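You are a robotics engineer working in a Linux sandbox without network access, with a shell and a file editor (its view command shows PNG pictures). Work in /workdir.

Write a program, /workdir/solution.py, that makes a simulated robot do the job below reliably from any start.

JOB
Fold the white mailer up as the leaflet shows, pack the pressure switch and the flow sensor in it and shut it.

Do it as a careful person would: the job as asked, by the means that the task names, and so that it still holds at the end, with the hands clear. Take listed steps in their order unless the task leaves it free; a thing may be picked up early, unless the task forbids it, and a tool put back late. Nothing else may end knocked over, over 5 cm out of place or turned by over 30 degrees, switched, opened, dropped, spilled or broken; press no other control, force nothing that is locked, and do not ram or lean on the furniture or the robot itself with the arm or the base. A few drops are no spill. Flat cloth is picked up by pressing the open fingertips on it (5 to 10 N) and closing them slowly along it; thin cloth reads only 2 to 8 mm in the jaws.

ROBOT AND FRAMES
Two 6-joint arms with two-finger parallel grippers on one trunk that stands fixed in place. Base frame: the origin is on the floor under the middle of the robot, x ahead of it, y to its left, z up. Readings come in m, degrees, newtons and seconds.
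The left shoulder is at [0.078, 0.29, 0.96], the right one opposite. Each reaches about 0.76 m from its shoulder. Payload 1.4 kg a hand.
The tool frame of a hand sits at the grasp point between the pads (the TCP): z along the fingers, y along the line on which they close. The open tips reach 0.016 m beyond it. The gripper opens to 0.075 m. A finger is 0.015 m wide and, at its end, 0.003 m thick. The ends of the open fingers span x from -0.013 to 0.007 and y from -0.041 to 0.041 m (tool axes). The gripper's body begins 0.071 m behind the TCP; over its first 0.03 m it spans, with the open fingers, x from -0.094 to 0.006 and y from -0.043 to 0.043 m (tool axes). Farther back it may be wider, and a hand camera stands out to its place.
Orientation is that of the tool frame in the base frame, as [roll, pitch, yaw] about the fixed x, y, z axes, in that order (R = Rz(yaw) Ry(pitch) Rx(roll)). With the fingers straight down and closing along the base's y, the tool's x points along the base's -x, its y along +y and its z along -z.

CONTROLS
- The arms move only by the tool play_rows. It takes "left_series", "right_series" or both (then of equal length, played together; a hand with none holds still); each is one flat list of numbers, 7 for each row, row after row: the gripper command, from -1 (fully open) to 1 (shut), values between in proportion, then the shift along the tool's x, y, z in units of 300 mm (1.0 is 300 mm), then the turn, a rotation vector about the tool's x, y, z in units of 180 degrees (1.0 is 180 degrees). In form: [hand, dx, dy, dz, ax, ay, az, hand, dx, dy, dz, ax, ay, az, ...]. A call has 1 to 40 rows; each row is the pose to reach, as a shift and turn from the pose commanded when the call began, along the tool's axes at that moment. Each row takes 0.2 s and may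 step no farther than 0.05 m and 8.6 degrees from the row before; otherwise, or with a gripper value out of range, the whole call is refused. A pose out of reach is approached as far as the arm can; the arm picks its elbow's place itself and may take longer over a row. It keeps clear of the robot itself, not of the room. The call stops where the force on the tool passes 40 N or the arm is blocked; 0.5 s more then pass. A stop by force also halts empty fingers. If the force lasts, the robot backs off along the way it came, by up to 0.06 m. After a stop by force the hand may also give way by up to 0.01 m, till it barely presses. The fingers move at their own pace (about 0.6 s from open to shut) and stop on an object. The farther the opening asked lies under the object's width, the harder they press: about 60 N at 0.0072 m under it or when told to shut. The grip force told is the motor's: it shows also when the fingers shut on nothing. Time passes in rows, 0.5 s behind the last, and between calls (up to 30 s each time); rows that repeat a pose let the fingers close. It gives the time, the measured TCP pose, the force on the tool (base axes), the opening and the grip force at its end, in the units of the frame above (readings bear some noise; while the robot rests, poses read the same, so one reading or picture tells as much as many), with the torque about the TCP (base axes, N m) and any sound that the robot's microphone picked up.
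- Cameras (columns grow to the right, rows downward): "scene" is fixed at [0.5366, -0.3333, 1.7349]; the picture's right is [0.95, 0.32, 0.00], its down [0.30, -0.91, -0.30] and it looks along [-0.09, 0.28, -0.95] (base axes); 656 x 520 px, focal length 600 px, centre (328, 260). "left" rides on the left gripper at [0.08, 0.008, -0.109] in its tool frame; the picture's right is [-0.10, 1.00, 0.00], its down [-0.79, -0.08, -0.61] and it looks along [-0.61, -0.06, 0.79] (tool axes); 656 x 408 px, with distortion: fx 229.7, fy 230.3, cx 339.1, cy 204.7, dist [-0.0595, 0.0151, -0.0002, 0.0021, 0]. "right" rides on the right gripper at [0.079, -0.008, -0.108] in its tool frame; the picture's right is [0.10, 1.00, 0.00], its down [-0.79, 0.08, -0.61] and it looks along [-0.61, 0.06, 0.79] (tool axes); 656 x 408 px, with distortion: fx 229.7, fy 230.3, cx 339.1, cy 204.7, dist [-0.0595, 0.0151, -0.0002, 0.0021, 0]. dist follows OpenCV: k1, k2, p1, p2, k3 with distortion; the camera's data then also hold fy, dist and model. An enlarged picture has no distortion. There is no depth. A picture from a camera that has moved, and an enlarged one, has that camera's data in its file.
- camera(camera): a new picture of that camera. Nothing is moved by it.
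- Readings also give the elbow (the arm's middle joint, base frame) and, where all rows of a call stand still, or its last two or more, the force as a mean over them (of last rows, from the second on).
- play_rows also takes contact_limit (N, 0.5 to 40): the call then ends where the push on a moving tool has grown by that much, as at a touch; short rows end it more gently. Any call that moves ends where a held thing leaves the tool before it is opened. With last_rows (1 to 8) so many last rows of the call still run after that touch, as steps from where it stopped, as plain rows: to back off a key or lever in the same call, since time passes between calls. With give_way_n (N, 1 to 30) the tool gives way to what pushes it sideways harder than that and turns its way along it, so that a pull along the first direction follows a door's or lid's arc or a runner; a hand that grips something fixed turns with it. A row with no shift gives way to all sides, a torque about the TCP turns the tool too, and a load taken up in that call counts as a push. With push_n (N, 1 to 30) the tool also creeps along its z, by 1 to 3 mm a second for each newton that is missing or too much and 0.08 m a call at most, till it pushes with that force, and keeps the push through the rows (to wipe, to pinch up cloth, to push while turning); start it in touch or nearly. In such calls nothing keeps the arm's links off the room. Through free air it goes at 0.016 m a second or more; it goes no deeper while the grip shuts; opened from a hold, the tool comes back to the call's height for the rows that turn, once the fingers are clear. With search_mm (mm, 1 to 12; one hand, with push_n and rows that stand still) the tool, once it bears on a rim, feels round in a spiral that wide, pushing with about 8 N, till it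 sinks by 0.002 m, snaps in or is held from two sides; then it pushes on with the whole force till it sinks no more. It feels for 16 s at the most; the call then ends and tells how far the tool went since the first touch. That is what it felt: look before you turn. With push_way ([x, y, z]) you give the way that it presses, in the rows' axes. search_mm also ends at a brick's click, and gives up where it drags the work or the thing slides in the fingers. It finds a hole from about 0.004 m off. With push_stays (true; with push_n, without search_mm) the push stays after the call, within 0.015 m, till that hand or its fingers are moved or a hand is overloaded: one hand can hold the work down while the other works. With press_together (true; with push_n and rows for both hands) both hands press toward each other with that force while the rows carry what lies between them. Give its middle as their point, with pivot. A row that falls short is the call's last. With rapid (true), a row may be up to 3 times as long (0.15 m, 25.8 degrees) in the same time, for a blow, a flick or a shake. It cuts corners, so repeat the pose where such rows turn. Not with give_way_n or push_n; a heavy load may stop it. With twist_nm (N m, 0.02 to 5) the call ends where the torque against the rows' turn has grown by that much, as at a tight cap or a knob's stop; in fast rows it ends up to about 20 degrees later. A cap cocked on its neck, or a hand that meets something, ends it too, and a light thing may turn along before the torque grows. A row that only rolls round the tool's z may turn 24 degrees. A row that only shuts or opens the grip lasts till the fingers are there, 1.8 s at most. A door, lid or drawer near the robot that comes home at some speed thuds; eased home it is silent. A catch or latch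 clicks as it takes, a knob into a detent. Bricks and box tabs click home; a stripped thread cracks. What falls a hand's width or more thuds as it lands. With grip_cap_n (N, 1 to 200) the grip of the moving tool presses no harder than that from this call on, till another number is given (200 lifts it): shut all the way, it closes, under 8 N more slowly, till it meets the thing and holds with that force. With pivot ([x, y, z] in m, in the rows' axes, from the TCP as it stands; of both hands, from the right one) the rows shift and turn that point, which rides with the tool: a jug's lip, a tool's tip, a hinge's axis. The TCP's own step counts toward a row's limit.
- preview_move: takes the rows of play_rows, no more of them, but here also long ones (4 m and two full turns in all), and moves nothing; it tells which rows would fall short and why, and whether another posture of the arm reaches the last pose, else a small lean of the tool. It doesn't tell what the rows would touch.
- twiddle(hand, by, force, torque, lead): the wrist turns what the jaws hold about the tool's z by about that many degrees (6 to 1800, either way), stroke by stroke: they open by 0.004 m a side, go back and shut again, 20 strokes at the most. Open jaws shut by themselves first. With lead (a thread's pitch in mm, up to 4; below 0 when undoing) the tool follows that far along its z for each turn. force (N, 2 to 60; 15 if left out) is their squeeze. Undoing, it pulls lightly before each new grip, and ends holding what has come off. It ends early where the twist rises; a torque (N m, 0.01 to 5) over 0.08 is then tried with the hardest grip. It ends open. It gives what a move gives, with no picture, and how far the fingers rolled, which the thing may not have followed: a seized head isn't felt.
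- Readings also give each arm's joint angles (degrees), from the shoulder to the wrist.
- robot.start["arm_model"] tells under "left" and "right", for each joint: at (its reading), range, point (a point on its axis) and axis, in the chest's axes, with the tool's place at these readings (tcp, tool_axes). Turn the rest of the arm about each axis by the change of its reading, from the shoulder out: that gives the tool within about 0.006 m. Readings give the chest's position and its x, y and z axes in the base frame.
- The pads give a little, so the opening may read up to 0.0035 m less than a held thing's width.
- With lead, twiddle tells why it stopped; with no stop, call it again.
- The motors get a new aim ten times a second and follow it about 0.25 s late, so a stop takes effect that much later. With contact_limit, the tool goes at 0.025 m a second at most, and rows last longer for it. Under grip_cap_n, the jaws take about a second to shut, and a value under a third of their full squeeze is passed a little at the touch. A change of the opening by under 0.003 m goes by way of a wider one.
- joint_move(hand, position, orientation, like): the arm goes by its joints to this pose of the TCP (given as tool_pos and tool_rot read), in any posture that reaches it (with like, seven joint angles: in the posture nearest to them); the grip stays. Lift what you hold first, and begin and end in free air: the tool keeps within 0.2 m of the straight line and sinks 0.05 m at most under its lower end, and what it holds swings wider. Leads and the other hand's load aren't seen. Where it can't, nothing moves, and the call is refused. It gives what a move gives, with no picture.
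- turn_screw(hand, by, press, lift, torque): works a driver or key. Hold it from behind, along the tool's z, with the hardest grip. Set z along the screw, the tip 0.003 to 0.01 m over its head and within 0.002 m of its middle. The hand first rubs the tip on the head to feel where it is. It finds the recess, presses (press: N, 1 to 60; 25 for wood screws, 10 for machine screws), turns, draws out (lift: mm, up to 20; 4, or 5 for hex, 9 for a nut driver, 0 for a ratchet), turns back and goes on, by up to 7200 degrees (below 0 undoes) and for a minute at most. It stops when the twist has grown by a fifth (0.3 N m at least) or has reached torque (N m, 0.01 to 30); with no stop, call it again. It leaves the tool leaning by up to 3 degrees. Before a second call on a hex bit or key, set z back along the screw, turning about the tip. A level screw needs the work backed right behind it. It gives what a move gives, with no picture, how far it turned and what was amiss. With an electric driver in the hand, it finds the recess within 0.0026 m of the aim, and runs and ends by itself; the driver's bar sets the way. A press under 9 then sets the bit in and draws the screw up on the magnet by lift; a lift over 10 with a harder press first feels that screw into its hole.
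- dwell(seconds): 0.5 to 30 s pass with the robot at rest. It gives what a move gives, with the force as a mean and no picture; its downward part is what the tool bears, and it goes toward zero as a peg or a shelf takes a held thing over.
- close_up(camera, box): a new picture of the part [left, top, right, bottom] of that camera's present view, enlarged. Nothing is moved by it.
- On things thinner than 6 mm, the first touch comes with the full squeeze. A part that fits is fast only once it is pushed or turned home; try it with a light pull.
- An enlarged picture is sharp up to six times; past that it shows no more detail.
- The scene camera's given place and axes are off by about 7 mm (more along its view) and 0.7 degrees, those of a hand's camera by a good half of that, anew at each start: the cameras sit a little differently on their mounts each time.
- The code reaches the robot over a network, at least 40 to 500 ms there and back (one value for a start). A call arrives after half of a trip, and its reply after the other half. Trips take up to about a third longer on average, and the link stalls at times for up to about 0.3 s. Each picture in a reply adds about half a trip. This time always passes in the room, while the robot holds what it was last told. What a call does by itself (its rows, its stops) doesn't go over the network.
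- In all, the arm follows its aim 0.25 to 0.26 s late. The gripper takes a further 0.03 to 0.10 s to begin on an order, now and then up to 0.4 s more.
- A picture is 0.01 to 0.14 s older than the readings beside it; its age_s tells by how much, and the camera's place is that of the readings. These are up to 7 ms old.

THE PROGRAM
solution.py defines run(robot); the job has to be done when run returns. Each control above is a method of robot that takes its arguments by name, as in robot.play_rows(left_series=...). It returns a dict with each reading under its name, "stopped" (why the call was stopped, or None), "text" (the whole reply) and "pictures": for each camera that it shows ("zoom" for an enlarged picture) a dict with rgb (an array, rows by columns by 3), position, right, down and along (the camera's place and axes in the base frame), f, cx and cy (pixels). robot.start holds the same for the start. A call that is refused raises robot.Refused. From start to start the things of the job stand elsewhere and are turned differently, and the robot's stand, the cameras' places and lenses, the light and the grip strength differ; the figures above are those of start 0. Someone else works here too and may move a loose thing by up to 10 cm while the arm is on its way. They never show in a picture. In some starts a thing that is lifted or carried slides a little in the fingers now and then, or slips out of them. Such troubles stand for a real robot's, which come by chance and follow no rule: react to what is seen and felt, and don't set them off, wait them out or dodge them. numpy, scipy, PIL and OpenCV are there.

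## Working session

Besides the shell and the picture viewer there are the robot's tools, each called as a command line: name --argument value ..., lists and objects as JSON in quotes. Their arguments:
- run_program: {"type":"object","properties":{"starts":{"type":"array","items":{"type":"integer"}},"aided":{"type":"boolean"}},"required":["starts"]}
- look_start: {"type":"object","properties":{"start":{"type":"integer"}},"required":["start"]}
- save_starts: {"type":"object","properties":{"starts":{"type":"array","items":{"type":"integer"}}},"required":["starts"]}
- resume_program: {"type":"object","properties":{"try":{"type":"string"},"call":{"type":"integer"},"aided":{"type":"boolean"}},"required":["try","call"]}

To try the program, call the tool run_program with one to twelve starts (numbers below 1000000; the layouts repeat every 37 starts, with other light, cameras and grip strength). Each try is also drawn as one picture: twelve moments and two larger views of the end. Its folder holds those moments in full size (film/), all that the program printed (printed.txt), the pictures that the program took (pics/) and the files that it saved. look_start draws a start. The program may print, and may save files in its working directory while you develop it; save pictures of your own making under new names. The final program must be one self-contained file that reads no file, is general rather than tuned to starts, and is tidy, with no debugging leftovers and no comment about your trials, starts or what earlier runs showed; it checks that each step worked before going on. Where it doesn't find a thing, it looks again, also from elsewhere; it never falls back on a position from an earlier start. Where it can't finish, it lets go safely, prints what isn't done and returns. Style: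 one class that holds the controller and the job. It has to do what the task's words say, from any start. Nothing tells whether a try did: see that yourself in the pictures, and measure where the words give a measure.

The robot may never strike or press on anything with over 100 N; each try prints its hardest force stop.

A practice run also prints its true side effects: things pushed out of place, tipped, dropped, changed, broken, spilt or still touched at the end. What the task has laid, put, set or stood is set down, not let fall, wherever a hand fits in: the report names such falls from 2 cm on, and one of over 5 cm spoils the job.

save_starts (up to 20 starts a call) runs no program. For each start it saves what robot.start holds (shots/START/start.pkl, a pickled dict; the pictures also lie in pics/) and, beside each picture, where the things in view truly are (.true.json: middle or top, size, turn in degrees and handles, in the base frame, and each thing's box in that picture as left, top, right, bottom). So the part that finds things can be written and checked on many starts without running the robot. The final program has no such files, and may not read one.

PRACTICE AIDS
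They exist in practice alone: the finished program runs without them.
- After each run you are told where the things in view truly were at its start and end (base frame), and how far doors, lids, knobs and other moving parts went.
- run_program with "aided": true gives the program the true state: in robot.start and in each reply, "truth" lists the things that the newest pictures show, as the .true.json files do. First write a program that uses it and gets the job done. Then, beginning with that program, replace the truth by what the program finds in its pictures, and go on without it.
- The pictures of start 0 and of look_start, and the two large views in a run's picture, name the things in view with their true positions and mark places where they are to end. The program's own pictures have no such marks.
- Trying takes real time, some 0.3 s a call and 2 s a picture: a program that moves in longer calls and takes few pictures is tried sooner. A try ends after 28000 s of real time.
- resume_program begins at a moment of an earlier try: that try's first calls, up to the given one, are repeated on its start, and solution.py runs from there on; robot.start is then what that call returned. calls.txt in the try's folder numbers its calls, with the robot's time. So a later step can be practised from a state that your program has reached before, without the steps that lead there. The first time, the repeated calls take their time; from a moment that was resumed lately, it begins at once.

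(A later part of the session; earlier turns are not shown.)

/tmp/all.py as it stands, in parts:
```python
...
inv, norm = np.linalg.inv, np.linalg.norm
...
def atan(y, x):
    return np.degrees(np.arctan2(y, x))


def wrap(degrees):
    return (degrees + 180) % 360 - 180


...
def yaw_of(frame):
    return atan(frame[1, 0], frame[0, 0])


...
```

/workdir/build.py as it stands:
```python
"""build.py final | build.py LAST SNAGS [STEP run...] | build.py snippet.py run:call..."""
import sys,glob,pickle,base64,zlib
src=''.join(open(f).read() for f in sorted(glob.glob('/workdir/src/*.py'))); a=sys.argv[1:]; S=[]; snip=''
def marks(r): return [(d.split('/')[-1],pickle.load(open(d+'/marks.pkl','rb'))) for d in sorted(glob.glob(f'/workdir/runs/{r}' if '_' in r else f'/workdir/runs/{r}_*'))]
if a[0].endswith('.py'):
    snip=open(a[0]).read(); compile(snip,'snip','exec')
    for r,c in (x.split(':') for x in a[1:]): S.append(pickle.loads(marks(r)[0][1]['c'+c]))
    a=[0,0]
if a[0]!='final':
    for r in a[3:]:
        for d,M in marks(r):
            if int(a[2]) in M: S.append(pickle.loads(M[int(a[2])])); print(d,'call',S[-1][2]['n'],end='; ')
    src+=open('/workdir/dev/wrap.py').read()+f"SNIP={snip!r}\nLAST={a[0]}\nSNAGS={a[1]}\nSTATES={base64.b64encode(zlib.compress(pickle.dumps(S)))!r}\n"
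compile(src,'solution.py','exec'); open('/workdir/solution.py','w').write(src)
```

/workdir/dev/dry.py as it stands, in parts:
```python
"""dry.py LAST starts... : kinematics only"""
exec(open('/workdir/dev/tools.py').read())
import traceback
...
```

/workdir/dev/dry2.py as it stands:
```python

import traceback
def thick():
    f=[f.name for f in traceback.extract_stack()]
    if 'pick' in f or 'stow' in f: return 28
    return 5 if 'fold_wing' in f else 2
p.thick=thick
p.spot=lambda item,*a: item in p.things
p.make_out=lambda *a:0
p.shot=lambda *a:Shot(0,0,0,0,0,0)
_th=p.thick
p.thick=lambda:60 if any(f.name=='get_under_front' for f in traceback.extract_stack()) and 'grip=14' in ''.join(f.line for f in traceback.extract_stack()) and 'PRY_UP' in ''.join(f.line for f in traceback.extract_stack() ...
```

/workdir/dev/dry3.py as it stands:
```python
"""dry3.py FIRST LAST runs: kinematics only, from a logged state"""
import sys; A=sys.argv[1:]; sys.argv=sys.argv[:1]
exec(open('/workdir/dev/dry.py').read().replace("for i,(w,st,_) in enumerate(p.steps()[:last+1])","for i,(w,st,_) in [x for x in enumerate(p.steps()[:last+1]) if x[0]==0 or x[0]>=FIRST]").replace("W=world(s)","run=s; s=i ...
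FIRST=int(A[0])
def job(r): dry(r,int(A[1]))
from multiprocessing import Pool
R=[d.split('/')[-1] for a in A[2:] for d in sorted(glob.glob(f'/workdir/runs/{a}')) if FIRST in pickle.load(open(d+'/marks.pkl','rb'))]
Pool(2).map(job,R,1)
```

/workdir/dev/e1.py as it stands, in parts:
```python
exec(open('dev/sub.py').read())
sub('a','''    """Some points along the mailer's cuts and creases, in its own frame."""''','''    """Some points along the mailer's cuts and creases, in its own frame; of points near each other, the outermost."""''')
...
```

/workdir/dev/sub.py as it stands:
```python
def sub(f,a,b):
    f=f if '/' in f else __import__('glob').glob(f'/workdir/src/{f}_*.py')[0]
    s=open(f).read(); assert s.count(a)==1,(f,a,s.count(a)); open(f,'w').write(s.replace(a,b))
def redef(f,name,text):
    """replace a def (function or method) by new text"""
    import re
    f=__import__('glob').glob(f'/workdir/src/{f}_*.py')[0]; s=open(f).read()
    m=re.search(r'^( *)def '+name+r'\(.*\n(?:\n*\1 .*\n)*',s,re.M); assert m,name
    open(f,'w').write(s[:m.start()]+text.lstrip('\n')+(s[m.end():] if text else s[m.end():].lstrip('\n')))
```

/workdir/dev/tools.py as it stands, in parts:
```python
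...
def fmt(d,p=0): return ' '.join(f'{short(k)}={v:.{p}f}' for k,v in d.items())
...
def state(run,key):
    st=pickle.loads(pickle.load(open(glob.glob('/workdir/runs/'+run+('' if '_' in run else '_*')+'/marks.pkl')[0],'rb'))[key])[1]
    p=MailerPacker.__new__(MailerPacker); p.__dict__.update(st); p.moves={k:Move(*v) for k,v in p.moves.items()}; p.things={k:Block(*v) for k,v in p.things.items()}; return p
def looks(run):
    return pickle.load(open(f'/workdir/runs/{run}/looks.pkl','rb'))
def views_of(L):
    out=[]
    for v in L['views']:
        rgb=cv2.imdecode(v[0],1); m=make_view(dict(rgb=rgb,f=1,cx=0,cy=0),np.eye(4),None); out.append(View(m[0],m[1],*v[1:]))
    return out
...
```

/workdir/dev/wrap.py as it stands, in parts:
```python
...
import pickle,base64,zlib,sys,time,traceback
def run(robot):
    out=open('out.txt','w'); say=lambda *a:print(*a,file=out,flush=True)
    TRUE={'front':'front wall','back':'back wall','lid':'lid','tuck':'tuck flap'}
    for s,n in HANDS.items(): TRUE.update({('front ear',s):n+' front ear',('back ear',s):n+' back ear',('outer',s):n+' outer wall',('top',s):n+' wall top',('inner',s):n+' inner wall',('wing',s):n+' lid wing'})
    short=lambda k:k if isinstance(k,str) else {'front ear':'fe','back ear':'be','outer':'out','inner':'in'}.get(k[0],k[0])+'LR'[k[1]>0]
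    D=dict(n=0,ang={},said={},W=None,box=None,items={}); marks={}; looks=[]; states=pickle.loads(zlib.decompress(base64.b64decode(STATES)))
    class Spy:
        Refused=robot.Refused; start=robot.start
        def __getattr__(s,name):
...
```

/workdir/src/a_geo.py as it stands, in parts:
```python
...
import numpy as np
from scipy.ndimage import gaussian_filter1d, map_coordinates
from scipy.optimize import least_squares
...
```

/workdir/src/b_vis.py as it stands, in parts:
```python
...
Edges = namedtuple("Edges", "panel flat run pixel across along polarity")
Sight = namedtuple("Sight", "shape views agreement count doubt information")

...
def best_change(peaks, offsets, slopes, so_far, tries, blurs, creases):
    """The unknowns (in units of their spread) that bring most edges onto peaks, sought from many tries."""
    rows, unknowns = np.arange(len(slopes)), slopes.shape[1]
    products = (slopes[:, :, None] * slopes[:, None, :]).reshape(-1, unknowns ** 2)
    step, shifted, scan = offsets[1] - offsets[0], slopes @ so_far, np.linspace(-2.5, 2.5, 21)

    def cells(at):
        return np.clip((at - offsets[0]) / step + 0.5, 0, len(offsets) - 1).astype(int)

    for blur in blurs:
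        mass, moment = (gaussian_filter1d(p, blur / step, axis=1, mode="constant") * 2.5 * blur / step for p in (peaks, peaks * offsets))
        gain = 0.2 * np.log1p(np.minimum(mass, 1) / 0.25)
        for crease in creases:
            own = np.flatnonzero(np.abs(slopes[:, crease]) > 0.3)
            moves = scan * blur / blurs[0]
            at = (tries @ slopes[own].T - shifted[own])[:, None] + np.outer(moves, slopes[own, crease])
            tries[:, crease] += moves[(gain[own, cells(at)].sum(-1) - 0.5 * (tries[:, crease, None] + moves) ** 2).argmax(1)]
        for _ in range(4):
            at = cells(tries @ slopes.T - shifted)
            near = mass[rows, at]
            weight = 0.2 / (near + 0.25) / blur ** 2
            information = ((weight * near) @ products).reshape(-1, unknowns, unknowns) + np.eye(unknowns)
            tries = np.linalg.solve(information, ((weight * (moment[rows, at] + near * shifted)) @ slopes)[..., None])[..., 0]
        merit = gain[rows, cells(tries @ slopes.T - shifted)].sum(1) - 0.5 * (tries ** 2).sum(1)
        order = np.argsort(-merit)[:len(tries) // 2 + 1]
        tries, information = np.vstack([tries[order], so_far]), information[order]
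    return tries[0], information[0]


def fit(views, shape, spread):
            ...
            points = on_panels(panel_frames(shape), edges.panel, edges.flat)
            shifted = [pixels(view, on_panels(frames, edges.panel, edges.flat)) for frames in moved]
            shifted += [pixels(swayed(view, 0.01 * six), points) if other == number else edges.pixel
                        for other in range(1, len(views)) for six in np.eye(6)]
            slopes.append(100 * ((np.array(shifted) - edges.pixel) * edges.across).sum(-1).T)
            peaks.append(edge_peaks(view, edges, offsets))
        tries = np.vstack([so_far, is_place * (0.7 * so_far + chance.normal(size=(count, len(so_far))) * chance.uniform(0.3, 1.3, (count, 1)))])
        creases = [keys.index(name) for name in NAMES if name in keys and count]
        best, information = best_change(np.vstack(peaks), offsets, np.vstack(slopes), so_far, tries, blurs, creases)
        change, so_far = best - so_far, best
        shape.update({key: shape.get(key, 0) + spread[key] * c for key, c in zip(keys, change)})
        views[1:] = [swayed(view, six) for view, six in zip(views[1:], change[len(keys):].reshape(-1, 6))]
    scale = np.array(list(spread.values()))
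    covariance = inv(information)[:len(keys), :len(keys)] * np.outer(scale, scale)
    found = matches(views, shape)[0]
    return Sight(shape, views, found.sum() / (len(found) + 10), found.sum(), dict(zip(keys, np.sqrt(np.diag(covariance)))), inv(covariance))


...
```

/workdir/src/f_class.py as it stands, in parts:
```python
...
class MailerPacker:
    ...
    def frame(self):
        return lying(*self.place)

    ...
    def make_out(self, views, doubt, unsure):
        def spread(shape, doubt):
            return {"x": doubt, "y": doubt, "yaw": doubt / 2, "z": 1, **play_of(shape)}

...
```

```bash
cd /workdir && python3 build.py final && python3 - <<'E'
import ast,re,collections
src=open('/workdir/solution.py').read(); t=ast.parse(src)
names=collections.Counter(re.findall(r'[A-Za-z_]\w*',src))
defs=[]
for n in ast.walk(t):
    if isinstance(n,(ast.FunctionDef,ast.ClassDef)): defs.append(n.name)
    if isinstance(n,(ast.Import,ast.ImportFrom)): defs+=[a.asname or a.name for a in n.names]
for n in t.body:
    if isinstance(n,ast.Assign): defs+=[x.id for tt in n.targets for x in ast.walk(tt) if isinstance(x,ast.Name)]
print([d for d in defs if names[d]<2]); print(len(src.splitlines()),max(map(len,src.splitlines())))
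print([ (w,len(re.findall(r'\.'+w+r'\b',src))) for w in 'doubt information'.split()])
E
grep -n -A4 'def yaw_of' src/*.py; sed -n '60,400p' src/a_geo.py; cat src/e_plan.py
```

```text
['map_coordinates', 'yaw_of', '__init__']
2193 163
[('doubt', 0), ('information', 0)]
src/a_geo.py:69:def yaw_of(frame):
src/a_geo.py-70-    return atan(frame[1, 0], frame[0, 0])
src/a_geo.py-71-
src/a_geo.py-72-
src/a_geo.py-73-def nudge(six):
    degrees = np.asarray(degrees, float)[..., None, None]
    rotation = np.eye(3) + sin(degrees) * cross + (1 - cos(degrees)) * (cross @ cross)
    return pose(about - rotation @ about, rotation)


def lying(x, y, yaw):
    return pose((x, y, 0)) @ turn(Z, yaw)


def yaw_of(frame):
    return atan(frame[1, 0], frame[0, 0])


def nudge(six):
    """A small motion from three shifts and a rotation vector."""
    return pose(six[:3], Rotation.from_rotvec(six[3:6], degrees=True).as_matrix())


def carry(frame, points):
    """Points given in a frame (or in each of a stack of frames), in the frame's parent."""
    points = np.asarray(points, float)
    if points.ndim == 1:
        return frame[..., :3, :3] @ points + frame[..., :3, 3]
    return points @ np.swapaxes(frame[..., :3, :3], -1, -2) + frame[..., None, :3, 3]


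def aim(tip, along, camera_side):
    """The hand's pose with its fingertips at a point, its fingers along a direction and its camera to one side."""
    z = unit(along)
    x = unit(camera_side - z * (z @ camera_side))
    return pose(tip, np.column_stack([x, np.cross(z, x), z]))


def leaning(heading, lean):
    """The direction that leans from straight down toward a heading."""
    return np.array([cos(heading) * sin(lean), sin(heading) * sin(lean), -cos(lean)])


def apart(a, b):
    """Distance and angle between poses."""
    trace = (a[..., :3, :3] * b[..., :3, :3]).sum((-1, -2))
    return norm(a[..., :3, 3] - b[..., :3, 3], axis=-1), np.degrees(np.arccos(np.clip((trace - 1) / 2, -1, 1)))


def between(a, b, shares):
    shares = np.asarray(shares)[:, None]
    twist = Rotation.from_matrix(a[:3, :3].T @ b[:3, :3]).as_rotvec()
    return pose(a[:3, 3] + shares * (b[:3, 3] - a[:3, 3]), a[:3, :3] @ Rotation.from_rotvec(shares * twist).as_matrix())


# ---------------------------------------------------------------- the arms
# A hand's pose is that of its tool frame moved out to the fingertips.

BENCH = 740.0
TIP = 16.0
JAWS = 75.0
SHOULDER_X, SHOULDER_Y, SHOULDER_Z = 60.0, 300.0, 960.0 - BENCH
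UPPER_ARM, FOREARM, FOREARM_RISE, WRIST, PALM, PALM_OFFSET = 264.0, 245.0, 60.0, 74.0, 166.3 + TIP, 43.9
JOINT_RANGE = np.array([[-148, 173], [-88, 118], [2, 175], [-88, 88], [2, 178], [-118, 118]], float)
JOINT_ZERO = np.array([0, 0, 90, 0, 90, 0], float)
JOINT_STIFFNESS = np.array([330, 330, 330, 15, 16, 11]) * 1e3 * np.pi / 180
PARKED = np.array([-25, -15, 125, 60, 90, 0], float)


def chain(side, joints):
    """The hand's pose, and a point and the direction of each joint's axis, for one or many sets of joint angles."""
    top = SHOULDER_Z + UPPER_ARM + FOREARM_RISE
    points = np.array([[0, 0, SHOULDER_Z], [20, 0, SHOULDER_Z], [20, 0, SHOULDER_Z + UPPER_ARM], [20 + FOREARM, 0, top],
                       [20 + FOREARM + WRIST, 0, top], [55 + FOREARM + WRIST, 0, top]]) + (SHOULDER_X, -side * SHOULDER_Y, 0)
    axes = np.array([side * Z, Y, Y, Y, -side * Z, side * X])
    link, moved_points, moved_axes = np.eye(4), [], []
    for point, axis, angle in zip(points, axes, np.moveaxis(joints - JOINT_ZERO, -1, 0)):
        link = link @ turn(axis, angle, point)
        moved_points.append(carry(link, point))
        moved_axes.append(link[..., :3, :3] @ axis)
    hand = link @ pose(points[4] + (PALM, 0, -PALM_OFFSET), np.column_stack([-Z, Y, X]))
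    return hand, np.stack(moved_points, -2), np.stack(moved_axes, -2)


def solve(side, hand):
    """Joint angles for one or many poses of the hand. Out of reach, the elbow's angle falls below its range."""
    wrist = carry(hand, (-PALM_OFFSET, 0, -PALM)) - (SHOULDER_X, -side * SHOULDER_Y, SHOULDER_Z)
    pan = atan(wrist[..., 1], wrist[..., 0])
    local = turn(Z, -pan) @ hand
    pitch = atan(-local[..., 2, 2], local[..., 0, 2])
    swing = np.degrees(np.arcsin(np.clip(local[..., 1, 2], -1, 1)))
    roll = atan(local[..., 1, 0], local[..., 1, 1])
    out = norm(wrist[..., :2], axis=-1) - 20 - WRIST * cos(pitch)
    up = wrist[..., 2] + WRIST * sin(pitch)
    lower = np.hypot(FOREARM, FOREARM_RISE)
    stretch = (out ** 2 + up ** 2 - UPPER_ARM ** 2 - lower ** 2) / (2 * UPPER_ARM * lower)
    bend = np.degrees(np.arccos(np.clip(stretch, -1, 1)))
    shoulder = atan(out, up) - atan(lower * sin(bend), UPPER_ARM + lower * cos(bend))
    elbow = bend + atan(FOREARM_RISE, FOREARM)
    return np.stack([side * pan, shoulder, np.where(stretch < 1, elbow, 100 * (1 - stretch)),
                     wrap(pitch - shoulder - elbow + 90), 90 - side * swing, side * roll], -1)


# What the readings don't tell of an arm: six joint offsets, its camera's seat (shift, turn) and its shoulder's shift.
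# Of the scene camera: its seat.
ARM_SPREAD = np.array([.4, .5, .5, 3.5, 3.5, 3.5, 3, 3, 8, .3, .3, .3, 14, 9, 10])
FAULT_SPREAD = {LEFT: ARM_SPREAD, RIGHT: ARM_SPREAD, SCENE: np.array([7, 7, 15, .6, .6, .6])}
SHOULDER_PITCH = 1.2


def sag(side, joints):
    """How far the joints stand beyond their readings under the weight of the wrist and the hand."""
    hand, points, axes = chain(side, joints)
    masses = np.stack([points[..., 4, :], points[..., 5, :], carry(hand, (-44, 0, -111))], -2)
    levers = np.einsum("m,...jmi->...ji", (0.47, 0.4, 0.7), masses[..., None, :, :] - points[..., None, :])
    moments = (np.cross(levers, -9.81e-3 * Z) * axes).sum(-1)
    return moments * (0, 0, 0, 0.48, 1.25, 0) + (0, SHOULDER_PITCH, 0, 0, 0, 0)


def shoulder_seat(faults):
    return pose(faults[12:]) @ turn(Y, -SHOULDER_PITCH, (SHOULDER_X, 0, SHOULDER_Z - 41))


def true_hand(side, joints, faults):
    """Where the hand is when its joints read so."""
    return shoulder_seat(faults) @ chain(side, joints + faults[:6] + sag(side, joints))[0]


def true_joints(side, hand, faults):
    """What the joints read when the hand is there."""
    joints = solve(side, inv(shoulder_seat(faults)) @ hand) - faults[:6]
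    return joints - sag(side, joints - sag(side, joints))


def strain(side, joints, pushes):
    """How far the soft joints must be led on for the fingertips to exert these forces and moments (N, N mm)."""
    hand, points, axes = chain(side, joints)
    levers = np.concatenate([np.cross(axes, hand[..., None, :3, 3] - points), axes], -1)
    return (levers @ pushes[..., None])[..., 0] / JOINT_STIFFNESS


def beads(a, b, radius, count):
    return np.column_stack([np.linspace(a, b, count), np.full(count, radius)])


FINGER_BALLS = np.vstack([[(0, 0, -5, 7), (-4, 0, -16, 10), (-6, 0, -29, 12), (-8, 3, -45, 15), (-10, 9, -62, 17), (-10, 13, -78, 17)],
                          beads((-20, 0, -36), (-84, 4, -74), 12, 5), beads((-32, 6, -66), (-58, 6, -78), 16, 2)])
PALM_BALLS = np.vstack([beads((x, -33, -95), (x, 33, -95), 12, 5) for x in (-86, -65, -44, -24, -4)]
                       + [beads((-44, 0, -126), (-44, 0, -186), 30, 4), beads((-20, 0, -142), (70, 0, -142), 8, 7),
                          [(86, 0, -138, 20)]])
FINGERS = 2 * len(FINGER_BALLS)
BALL_RADII = np.r_[FINGER_BALLS[:, 3], FINGER_BALLS[:, 3], PALM_BALLS[:, 3], [30] * 6, [35] * 10, [40] * 4]
SHY_RADII = np.r_[BALL_RADII[:-20], [40] * 20]  # The robot keeps its wrists farther from each other than from the room.


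def hull(side, joints, opening=0):
    """Middles of the balls (of BALL_RADII) that stand for an arm's bulk; the fingers come first."""
    hand, points, axes = chain(side, joints)
    shoulder, elbow, wrist, swivel = (points[..., i, :] for i in (1, 2, 3, 4))
    motor, across = -side * axes[..., 4, :], axes[..., 3, :]
    rods = ((swivel + 30 * motor, swivel + 75 * motor, 3), (swivel + 50 * motor, wrist, 3),
            (wrist - 15 * across, wrist + 15 * across, 2), (wrist, elbow, 8), ((shoulder + elbow) / 2, elbow, 4))
    finger = FINGER_BALLS[:, :3] + np.asarray(opening)[..., None, None] / 2 * Y
    return np.concatenate([carry(hand, part) for part in (finger, finger * (1, -1, 1), PALM_BALLS[:, :3])]
                          + [np.linspace(a, b, n, axis=-2) for a, b, n in rods], -2)


def joint_room(joints):
    """Degrees left to the nearest end of each joint's range. The elbow is kept well bent: each mm of reach to spare counts as a degree."""
    room = np.minimum(joints - JOINT_RANGE[:, 0], JOINT_RANGE[:, 1] - joints) - (0, 0, 10, 0, 10, 0)
    bend = joints[..., 2] - atan(FOREARM_RISE, FOREARM)
    room[..., 2] = np.minimum(room[..., 2], np.where(bend > 0, (UPPER_ARM + FOREARM) * (1 - cos(bend / 2)), bend / 3) - 10)
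    return room


# ---------------------------------------------------------------- the mailer
# A shape is a dict: where the floor lies (the keys of PLACE) and each panel's angle at its crease. What is left out is 0.

Panel = namedtuple("Panel", "parent hinge axis outline")
CARD = 3.0


def cut_panels():
    """The blank as it lies flat. Panels that come in pairs are named (kind, side)."""
    def both(half):
        return half + [(-u, v) for u, v in half[::-1] if u]

    ear = [(80, 54.7), (123, 54.7), (126.8, 58.8), (126.8, 88.6), (102, 103.2), (80, 104.8)]
    cut = {"floor": (None, (0, 0), X, both([(83.3, -51.5), (83.3, 51.5)])),
           "front": ("floor", (0, -51.5), -X, both([(0, -95.6), (5.5, -97), (9.3, -101), (10.9, -106.6), (80, -106.6), (80, -51.5)])),
           "back": ("floor", (0, 51.5), X, both([(80, 51.5), (80, 106.6)])),
           "lid": ("back", (0, 106.6), X, both([(72.1, 106.6), (72.1, 206.1)])),
           "tuck": ("lid", (0, 206.1), X, both([(67, 206.1), (67, 235), (65.5, 242.3), (61.3, 248.5), (55, 252.7), (48, 254.2)]))}
    for side in HANDS:
        pairs = {"front ear": ("front", [(u, -v) for u, v in ear[::-1]]),
                 "back ear": ("back", ear),
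                 "outer": ("floor", [(83.3, -51.5), (88, -53.1), (138.4, -53.1), (138.4, 53.1), (88, 53.1), (83.3, 51.5)]),
                 "top": (("outer", side), [(138.4, -49), (145.1, -48.7), (145.1, 48.7), (138.4, 49)]),
                 "inner": (("top", side), [(145.1, -48.7), (197.3, -45.8), (197.3, -9.8), (200.3, -7.8), (200.3, 7.8),
                                           (197.3, 9.8), (197.3, 45.8), (145.1, 48.7)]),
                 "wing": ("lid", [(72.1, 108.8), (79, 110), (87, 114), (95, 120.5), (103, 129.5), (110, 139.5),
                                  (117.3, 151.3), (117.3, 183.3), (72.1, 199)])}
        for kind, (parent, outline) in pairs.items():
            cut[kind, side] = (parent, (side * outline[0][0], 0), -side * Y, [(side * u, v) for u, v in outline][::side])
    return {name: Panel(parent, np.r_[hinge, CARD / 2], axis, np.column_stack([outline, np.full(len(outline), CARD / 2)]))
            for name, (parent, hinge, axis, outline) in cut.items()}


PANELS = cut_panels()
NAMES = list(PANELS)
PLACE = ("x", "y", "yaw", "z", "tip", "roll")


def folded(name, shape):
    """The motion that takes a panel from the flat blank to where the creases' angles put it."""
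    panel = PANELS[name]
    if panel.parent is None:
        return np.eye(4)
    return folded(panel.parent, shape) @ turn(panel.axis, shape.get(name, 0), panel.hinge)


def floor_frame(shape):
    x, y, yaw, z, tip, roll = (shape.get(key, 0) for key in PLACE)
    return pose(z * Z) @ lying(x, y, yaw) @ turn(X, tip, PANELS["back"].hinge) @ turn(Y, roll)


def panel_frames(shape):
    frames = {"floor": floor_frame(shape)}
    for name in NAMES[1:]:
        parent, hinge, axis, _ = PANELS[name]
        frames[name] = frames[parent] @ turn(axis, shape[name], hinge) if shape.get(name) else frames[parent]
    return np.array(list(frames.values()))


def on_panels(frames, panels, points, is_point=1):
    """Points (or directions) of the flat blank, each moved with the panel of that number."""
    return np.einsum("nij,nj->ni", frames[panels, :3, :3], points) + is_point * frames[panels, :3, 3]


def panel_chart():
    chart = np.full((2400, 2400), -1, np.int16)
    for number, panel in enumerate(PANELS.values()):
        cv2.fillPoly(chart, [np.round(panel.outline[:, 1::-1] * 4 + 1200).astype(np.int32)], number)
    return chart


PANEL_CHART = panel_chart()


def panel_at(points):
    """The number of the panel at points of the flat blank, or -1."""
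    cells = np.clip(points[..., :2] * 4 + 1200.5, 0, 2399).astype(int)
    return PANEL_CHART[cells[..., 0], cells[..., 1]]


def rim_samples(step=5.0):
    """Points along all cuts and creases: place, outward direction, panel, and the panel beyond the crease or -1."""
    samples = []
    for number, panel in enumerate(PANELS.values()):
        for a, b in zip(panel.outline, np.roll(panel.outline, -1, 0)):
            count, outward = int(round(norm(b - a) / step)), np.cross(unit(b - a), Z)
            for point in a + np.outer(np.arange(count) + 0.5, b - a) / count:
                beyond = panel_at(point + 0.6 * outward)
                if beyond < number:
                    samples.append((point, outward, number, beyond))
    return [np.array(column) for column in zip(*samples)]


RIM, RIM_OUTWARD, RIM_PANEL, RIM_BEYOND = rim_samples()
SHEET = np.array([p for p in itertools.product(np.arange(-196, 200, 8.), np.arange(-104, 254, 8.), [CARD / 2])
                  if panel_at(np.array(p)) >= 0])


def card_points(shape):
    """Points all over the mailer."""
    return on_panels(panel_frames(shape), np.r_[RIM_PANEL, panel_at(SHEET)], np.vstack([RIM, SHEET]))


def outline_points(shape, spacing):
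    """Some points along the mailer's cuts and creases, in its own frame; of points near each other, the outermost."""
    points = on_panels(panel_frames({**shape, "x": 0, "y": 0, "yaw": 0}), RIM_PANEL, RIM)
    points = points[np.argsort(-norm(points, axis=1))]
    return points[np.unique(np.round(points / spacing), axis=0, return_index=True)[1]]


# ---------------------------------------------------------------- where there is room to work

TRUNK = Block(pose((0, 0, 785 - BENCH)), (330, 820, 75), 0)
STATIONS = np.array(list(itertools.product(range(270, 600, 10), range(-200, 310, 12), range(-150, 20, 4))), float)


def block_room(block, points):
    """Distance of points from a block; inside, it is below 0 by the way to the nearest side."""
    into = inv(block.frame @ pose(block.size[2] / 2 * Z))
    beyond = np.abs(into[:3, :3] @ points.reshape(-1, 3).T + into[:3, 3:]) - np.array(block.size)[:, None] / 2
    return np.where(beyond.max(0) > 0, norm(np.maximum(beyond, 0), axis=0), beyond[:2].max(0)).reshape(points.shape[:-1])


def body_room(points):
    """Distance of points from the robot's trunk and its post."""
    return np.minimum(block_room(TRUNK, points), norm(points[..., :2], axis=-1) - 34)


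def own_room(balls):
    """Room between a hand and its own upper arm and shoulder."""
    shoulder = 2 * balls[..., -4, :] - balls[..., -1, :]
    spine = np.concatenate([np.linspace(shoulder, balls[..., -1, :], 8), np.linspace(shoulder, shoulder - 110 * Z, 4)])
    return (norm(balls[..., :-20, :] - spine[..., None, :], axis=-1) - BALL_RADII[:-20] - 50).min((0, -1))


def arms_room(balls, others):
    squares = (balls ** 2).sum(-1)[..., None] + (others ** 2).sum(-1)[..., None, :] - 2 * balls @ np.swapaxes(others, -1, -2)
    return (np.sqrt(np.abs(squares)) - SHY_RADII - SHY_RADII[:, None]).min((-1, -2))


def frames_at(places):
    return pose(places[:, :3] * (1, 1, 0)) @ turn(Z, places[:, 2])


def on_way(start, goals, share):
    """The mailer's place at a share of its way. A goal is a place; three more numbers may tell how far the way to it bulges."""
    bulge = goals[..., 3:] if goals.shape[-1] > 3 else 0
    return start + share * (goals[..., :3] - start) + 4 * share * (1 - share) * bulge


def line(start, end, step):
    return np.linspace(start, end, int(np.abs((end - start) / step).max()) + 2)


def route(start, goal, room, wanted, step, detours):
    """The corners of a way from start to goal that keeps the wanted room (less near its ends), by up to two detours; and what it lacks."""
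    ends = room(np.array([start, goal]))

    def lack(a, b):
        points = line(a, b, step)
        near_ends = [have - 2 + np.abs((points - end) / step).max(1) for end, have in zip((start, goal), ends)]
        return max(0, (np.minimum(wanted, np.minimum(*near_ends)) - room(points)).max())

    best = (lack(start, goal), [start, goal])
    tried = []
    for via in sorted(detours, key=lambda via: norm((via - start) / step) + norm((via - goal) / step)):
        if not best[0] or len(tried) > 300:
            break
        if lack(via, via) < 3:
            tried.append((via, lack(start, via), lack(via, goal)))
            best = min(best, (max(tried[-1][1:]), [start, via, goal]), key=lambda way: way[0])
    firsts, seconds = (sorted(tried, key=lambda entry: entry[leg])[:10] for leg in (1, 2))
    for (a, first, _), (b, _, last) in itertools.product(firsts, seconds):
        if max(first, last) < best[0]:
            best = min(best, (max(first, last, lack(a, b)), [start, a, b, goal]), key=lambda way: way[0])
    return best[::-1]
```

```bash
cd /workdir && cat > /tmp/e.py <<'E'
exec(open('dev/sub.py').read())
sub('a',"gaussian_filter1d, map_coordinates","gaussian_filter1d")
sub('a','''def yaw_of(frame):
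    return atan(frame[1, 0], frame[0, 0])


''','')
sub('b','"shape views agreement count doubt information"','"shape views agreement count"')
sub('b','''        order = np.argsort(-merit)[:len(tries) // 2 + 1]
        tries, information = np.vstack([tries[order], so_far]), information[order]
    return tries[0], information[0]
''','''        tries = np.vstack([tries[np.argsort(-merit)[:len(tries) // 2 + 1]], so_far])
    return tries[0]
''')
sub('b','best, information = best_change','best = best_change')
sub('b','''    scale = np.array(list(spread.values()))
    covariance = inv(information)[:len(keys), :len(keys)] * np.outer(scale, scale)
''','')
sub('b',", found.sum(), dict(zip(keys, np.sqrt(np.diag(covariance)))), inv(covariance))",", found.sum())")
y="def yaw_of(frame): return atan(frame[1, 0], frame[0, 0])\n"
s=open('dev/wrap.py').read(); open('dev/wrap.py','w').write(s.replace('def run(robot):',y+'def run(robot):',1))
open('dev/tools.py','a').write(y)
E
python3 /tmp/e.py; cat > /tmp/t.py <<'E'
exec(open('/workdir/dev/tools.py').read())
for run in ('132_start107','132_start103'):
    L=looks(run)[-1]; p=state(run,13); V=views_of(L)
    class S: view=V[-1]
    p.shot=lambda *a:S
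    p.shape=dict(L['before'])
    p.make_out(V,20,['lid']); print(fmt(p.shape))
E
python3 /tmp/t.py; (timeout 170 python3 dev/dry.py 13 12 > /tmp/d1.txt 2>&1 &) ; timeout 170 python3 dev/dry3.py 13 13 132_start107 132_start93 2>&1 | tail -12 | cut -c1-250; sleep 20; tail -5 /tmp/d1.txt | cut -c1-400
```

```text
x=510 y=81 yaw=-63 z=0 back=93 tip=0 front=87 lid=39 beR=80 feR=88 outR=90 topR=84 inR=103 beL=79 feL=88 outL=90 topL=76 inL=102 tuck=99 wingR=101 wingL=90
x=534 y=-42 yaw=-87 z=0 back=93 tip=0 front=88 lid=89 beR=80 feR=88 outR=89 topR=85 inR=94 beL=77 feL=86 outL=91 topL=80 inL=104 tuck=87 wingR=102 wingL=94
132_start107 1.9@395,21,-88 1.2@457,7,-96 |13 t=118 n=29 pics=8 cpu=18
132_start93 2.2@340,148,-82 2.0@399,29,-89 1.3@425,-37,-102 |13 t=120 n=30 pics=8 cpu=21
```

```bash
cd /workdir && pkill -f dev/dry.py; python3 build.py 13 12
```

```text
(no output)
```

run_program --starts '[111,112,113,114,115,123,125,128,129,133,139,143]' --aided true

```text
start 111: the program ran to its end; ended at 827 s after 312 calls; force stops 0; side effects: none; picture: runs/135_start111/film.png
truly, at the start (base frame, m): white mailer middle [0.326, 0.059, 0.741], turned -38.0 degrees; pressure switch middle [0.643, -0.05, 0.754], turned 174.0 degrees; white mailer inside top [0.329, 0.062, 0.743], turned -38.0 degrees; flow sensor middle [0.627, -0.138, 0.754], turned 164.0 degrees; white mailer left back ear middle [0.294, 0.183, 0.741], turned to 0.0 degrees (shut 90.0, open 0.0); white mailer back wall middle [0.375, 0.122, 0.741], turned to -0.0 degrees (shut 90.0, open 0.0); white mailer left outer wall middle [0.239, 0.128, 0.741], turned to -0.0 degrees (shut 90.0, open 0.0); white mailer left wall top middle [0.215, 0.147, 0.741], turned to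 -0.0 degrees (shut 90.0, open 0.0); white mailer left lid wing middle [0.351, 0.24, 0.741], turned to 0.0 degrees (shut 90.0, open 0.0); white mailer left inner wall middle [0.191, 0.165, 0.741], turned to -0.0 degrees (shut 90.0, open 0.0); white mailer lid middle [0.423, 0.183, 0.741], turned to -0.0 degrees (shut 90.0, open 0.0); white mailer left front ear middle [0.198, 0.061, 0.741], turned to -0.0 degrees (shut 90.0, open 0.0); white mailer front wall middle [0.278, -0.003, 0.741], turned to 0.0 degrees (shut 90.0, open 0.0); white mailer right back ear middle [0.455, 0.057, 0.741], turned to 0.0 degrees (shut 90.0, open 0.0); white mailer right outer wall middle [0.414, -0.009, 0.741], turned to -0.0 degrees (shut 90.0, open 0.0); white mailer right lid wing middle [0.496, 0.126, 0.741], turned to 0.0 degrees (shut 90.0, open 0.0)
truly, at the end (base frame, m): white mailer middle [0.499, -0.019, 0.741], turned -94.0 degrees; mailer leaflet middle [0.539, 0.379, 0.873], turned -25.0 degrees; white mailer right front ear middle [0.465, -0.097, 0.768], turned to 89.4 degrees (shut 90.0, open 0.0); white mailer right wall top middle [0.494, -0.099, 0.797], turned to 84.7 degrees (shut 90.0, open 0.0); white mailer right outer wall middle [0.494, -0.102, 0.769], turned to 89.5 degrees (shut 90.0, open 0.0); white mailer right inner wall middle [0.494, -0.095, 0.77], turned to 94.5 degrees (shut 90.0, open 0.0); white mailer right lid wing middle [0.496, -0.086, 0.775], turned to 103.3 degrees (shut 90.0, open 0.0); white mailer left front ear middle [0.475, 0.063, 0.768], turned to 89.4 degrees (shut 90.0, open 0.0); white mailer left wall top middle [0.505, 0.061, 0.797], turned to 82.1 degrees (shut 90.0, open 0.0); white mailer left outer wall middle [0.505,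 0.065, 0.769], turned to 89.5 degrees (shut 90.0, open 0.0); white mailer left inner wall middle [0.504, 0.057, 0.771], turned to 97.1 degrees (shut 90.0, open 0.0)
truly, parts that move: white mailer left back ear turns from 90 (shut) to 0 (open) degrees: 0 at the start, -2.5 to 90.2 on the way, 89.4 at the end; white mailer back wall turns from 90 (shut) to 0 (open) degrees: -0 at the start, -0.1 to 125.1 on the way, 91 at the end; white mailer left outer wall turns from 90 (shut) to 0 (open) degrees: -0 at the start, -0 to 90.4 on the way, 89.5 at the end; white mailer left wall top turns from 90 (shut) to 0 (open) degrees: -0 at the start, -0 to 98.8 on the way, 82.1 at the end; white mailer left lid wing turns from 90 (shut) to 0 (open) degrees: 0 at the start, -1.8 to 172 on the way, 103.3 at the end; white mailer left inner wall turns from 90 (shut) to 0 (open) degrees: -0 at the start, -0 to 108.2 on the way, 97.1 at the end; white mailer lid turns from 90 (shut) to 0 (open) degrees: -0 at the start, -10.3 to 91.7 on the way, 91.7 at the end; white mailer left front ear turns from 90 (shut) to 0 (open) degrees: -0 at the start, -0.7 to 90.3 on the way, 89.4 at the end
The mailer is folded, packed and shut.

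start 112: the program ran to its end; ended at 860 s after 374 calls; force stops 0; side effects: none; picture: runs/135_start112/film.png
truly, at the start (base frame, m): white mailer middle [0.258, 0.09, 0.741], turned -82.0 degrees; pressure switch middle [0.646, -0.076, 0.754], turned 28.0 degrees; white mailer inside top [0.262, 0.091, 0.743], turned -82.0 degrees; flow sensor middle [0.61, 0.006, 0.754], turned 18.0 degrees; white mailer left back ear middle [0.321, 0.202, 0.741], turned to 0.0 degrees (shut 90.0, open 0.0); white mailer left lid wing middle [0.401, 0.203, 0.741], turned to 0.0 degrees (shut 90.0, open 0.0); white mailer back wall middle [0.337, 0.101, 0.741], turned to -0.0 degrees (shut 90.0, open 0.0); white mailer lid middle [0.413, 0.112, 0.741], turned to -0.0 degrees (shut 90.0, open 0.0); white mailer left outer wall middle [0.243, 0.2, 0.741], turned to -0.0 degrees (shut 90.0, open 0.0); white mailer left wall top middle [0.239, 0.231, 0.741], turned to -0.0 degrees (shut 90.0, open 0.0); white mailer left inner wall middle [0.234, 0.26, 0.741], turned to -0.0 degrees (shut 90.0, open 0.0); white mailer tuck flap middle [0.486, 0.122, 0.741], turned to -0.0 degrees (shut 90.0, open 0.0); white mailer right lid wing middle [0.427, 0.021, 0.741], turned to 0.0 degrees (shut 90.0, open 0.0); white mailer right back ear middle [0.349, 0.0, 0.741], turned to 0.0 degrees (shut 90.0, open 0.0); white mailer left front ear middle [0.167, 0.181, 0.741], turned to -0.0 degrees (shut 90.0, open 0.0); white mailer front wall middle [0.181, 0.079, 0.741], turned to 0.0 degrees (shut 90.0, open 0.0)
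truly, at the end (base frame, m): white mailer middle [0.441, -0.025, 0.741], turned -93.0 degrees; white mailer right front ear middle [0.408, -0.104, 0.768], turned to 89.4 degrees (shut 90.0, open 0.0); white mailer right wall top middle [0.437, -0.105, 0.797], turned to 79.9 degrees (shut 90.0, open 0.0); white mailer right outer wall middle [0.437, -0.108, 0.769], turned to 89.6 degrees (shut 90.0, open 0.0); white mailer right inner wall middle [0.437, -0.101, 0.771], turned to 99.2 degrees (shut 90.0, open 0.0); white mailer right lid wing middle [0.439, -0.092, 0.775], turned to 103.3 degrees (shut 90.0, open 0.0); mailer leaflet middle [0.631, 0.328, 0.873], turned -35.0 degrees; white mailer left front ear middle [0.415, 0.057, 0.768], turned to 89.4 degrees (shut 90.0, open 0.0); white mailer left wall top middle [0.445, 0.055, 0.797], turned to 81.4 degrees (shut 90.0, open 0.0); white mailer front wall middle [0.389, -0.022, 0.769], turned to 89.5 degrees (shut 90.0, open 0.0); white mailer tuck flap middle [0.392, -0.023, 0.768], turned to 87.6 degrees (shut 90.0, open 0.0); white mailer left outer wall middle [0.445, 0.059, 0.769], turned to 89.5 degrees (shut 90.0, open 0.0); white mailer left inner wall middle [0.444, 0.051, 0.771], turned to 97.7 degrees (shut 90.0, open 0.0); white mailer lid middle [0.442, -0.025, 0.794], turned to 91.8 degrees (shut 90.0, open 0.0); white mailer left lid wing middle [0.445, 0.042, 0.775], turned to 103.3 degrees (shut 90.0, open 0.0)
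truly, parts that move: white mailer left back ear turns from 90 (shut) to 0 (open) degrees: 0 at the start, 0 to 91.6 on the way, 89.4 at the end; white mailer left lid wing turns from 90 (shut) to 0 (open) degrees: 0 at the start, 0 to 172 on the way, 103.3 at the end; white mailer back wall turns from 90 (shut) to 0 (open) degrees: -0 at the start, -0.1 to 91.9 on the way, 90.8 at the end; white mailer lid turns from 90 (shut) to 0 (open) degrees: -0 at the start, -9.3 to 91.8 on the way, 91.8 at the end; white mailer left outer wall turns from 90 (shut) to 0 (open) degrees: -0 at the start, -0 to 89.9 on the way, 89.5 at the end; white mailer left wall top turns from 90 (shut) to 0 (open) degrees: -0 at the start, -0 to 97.3 on the way, 81.4 at the end; white mailer left inner wall turns from 90 (shut) to 0 (open) degrees: -0 at the start, -0 to 108.6 on the way, 97.7 at the end; white mailer tuck flap turns from 90 (shut) to 0 (open) degrees: -0 at the start, -0 to 108.7 on the way, 87.6 at the end
The mailer is folded, packed and shut.

start 113: the program ran to its end; ended at 960 s after 413 calls; force stops 0; side effects: none; picture: runs/135_start113/film.png
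truly, at the start (base frame, m): white mailer middle [0.4, 0.078, 0.741], turned -55.0 degrees; pressure switch middle [0.626, -0.055, 0.754], turned -170.0 degrees; white mailer inside top [0.403, 0.081, 0.743], turned -55.0 degrees; flow sensor middle [0.635, -0.144, 0.754], turned -180.0 degrees; white mailer left front ear middle [0.278, 0.119, 0.741], turned to -0.0 degrees (shut 90.0, open 0.0); white mailer left outer wall middle [0.337, 0.17, 0.741], turned to -0.0 degrees (shut 90.0, open 0.0); white mailer front wall middle [0.335, 0.034, 0.741], turned to 0.0 degrees (shut 90.0, open 0.0); white mailer left wall top middle [0.319, 0.195, 0.741], turned to -0.0 degrees (shut 90.0, open 0.0); white mailer left inner wall middle [0.302, 0.22, 0.741], turned to -0.0 degrees (shut 90.0, open 0.0); white mailer left back ear middle [0.406, 0.207, 0.741], turned to 0.0 degrees (shut 90.0, open 0.0); white mailer back wall middle [0.465, 0.123, 0.741], turned to -0.0 degrees (shut 90.0, open 0.0); white mailer right front ear middle [0.394, -0.05, 0.741], turned to -0.0 degrees (shut 90.0, open 0.0); white mailer right outer wall middle [0.463, -0.013, 0.741], turned to -0.0 degrees (shut 90.0, open 0.0); white mailer left lid wing middle [0.477, 0.243, 0.741], turned to 0.0 degrees (shut 90.0, open 0.0); white mailer right back ear middle [0.522, 0.038, 0.741], turned to 0.0 degrees (shut 90.0, open 0.0); white mailer right wall top middle [0.48, -0.038, 0.741], turned to -0.0 degrees (shut 90.0, open 0.0)
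truly, at the end (base frame, m): white mailer middle [0.48, 0.016, 0.741], turned -88.0 degrees; mailer leaflet middle [0.599, 0.388, 0.873], turned -45.0 degrees; white mailer left front ear middle [0.448, 0.095, 0.768], turned to 89.4 degrees (shut 90.0, open 0.0); white mailer left wall top middle [0.477, 0.096, 0.797], turned to 81.0 degrees (shut 90.0, open 0.0); white mailer left outer wall middle [0.477, 0.099, 0.769], turned to 89.6 degrees (shut 90.0, open 0.0); white mailer left inner wall middle [0.477, 0.092, 0.771], turned to 98.2 degrees (shut 90.0, open 0.0); white mailer left lid wing middle [0.479, 0.083, 0.775], turned to 103.3 degrees (shut 90.0, open 0.0); white mailer right front ear middle [0.455, -0.065, 0.768], turned to 89.4 degrees (shut 90.0, open 0.0); white mailer right wall top middle [0.484, -0.064, 0.797], turned to 83.0 degrees (shut 90.0, open 0.0); white mailer right outer wall middle [0.484, -0.067, 0.769], turned to 89.5 degrees (shut 90.0, open 0.0); white mailer right inner wall middle [0.484, -0.06, 0.771], turned to 96.2 degrees (shut 90.0, open 0.0); white mailer right lid wing middle [0.485, -0.051, 0.775], turned to 103.3 degrees (shut 90.0, open 0.0)
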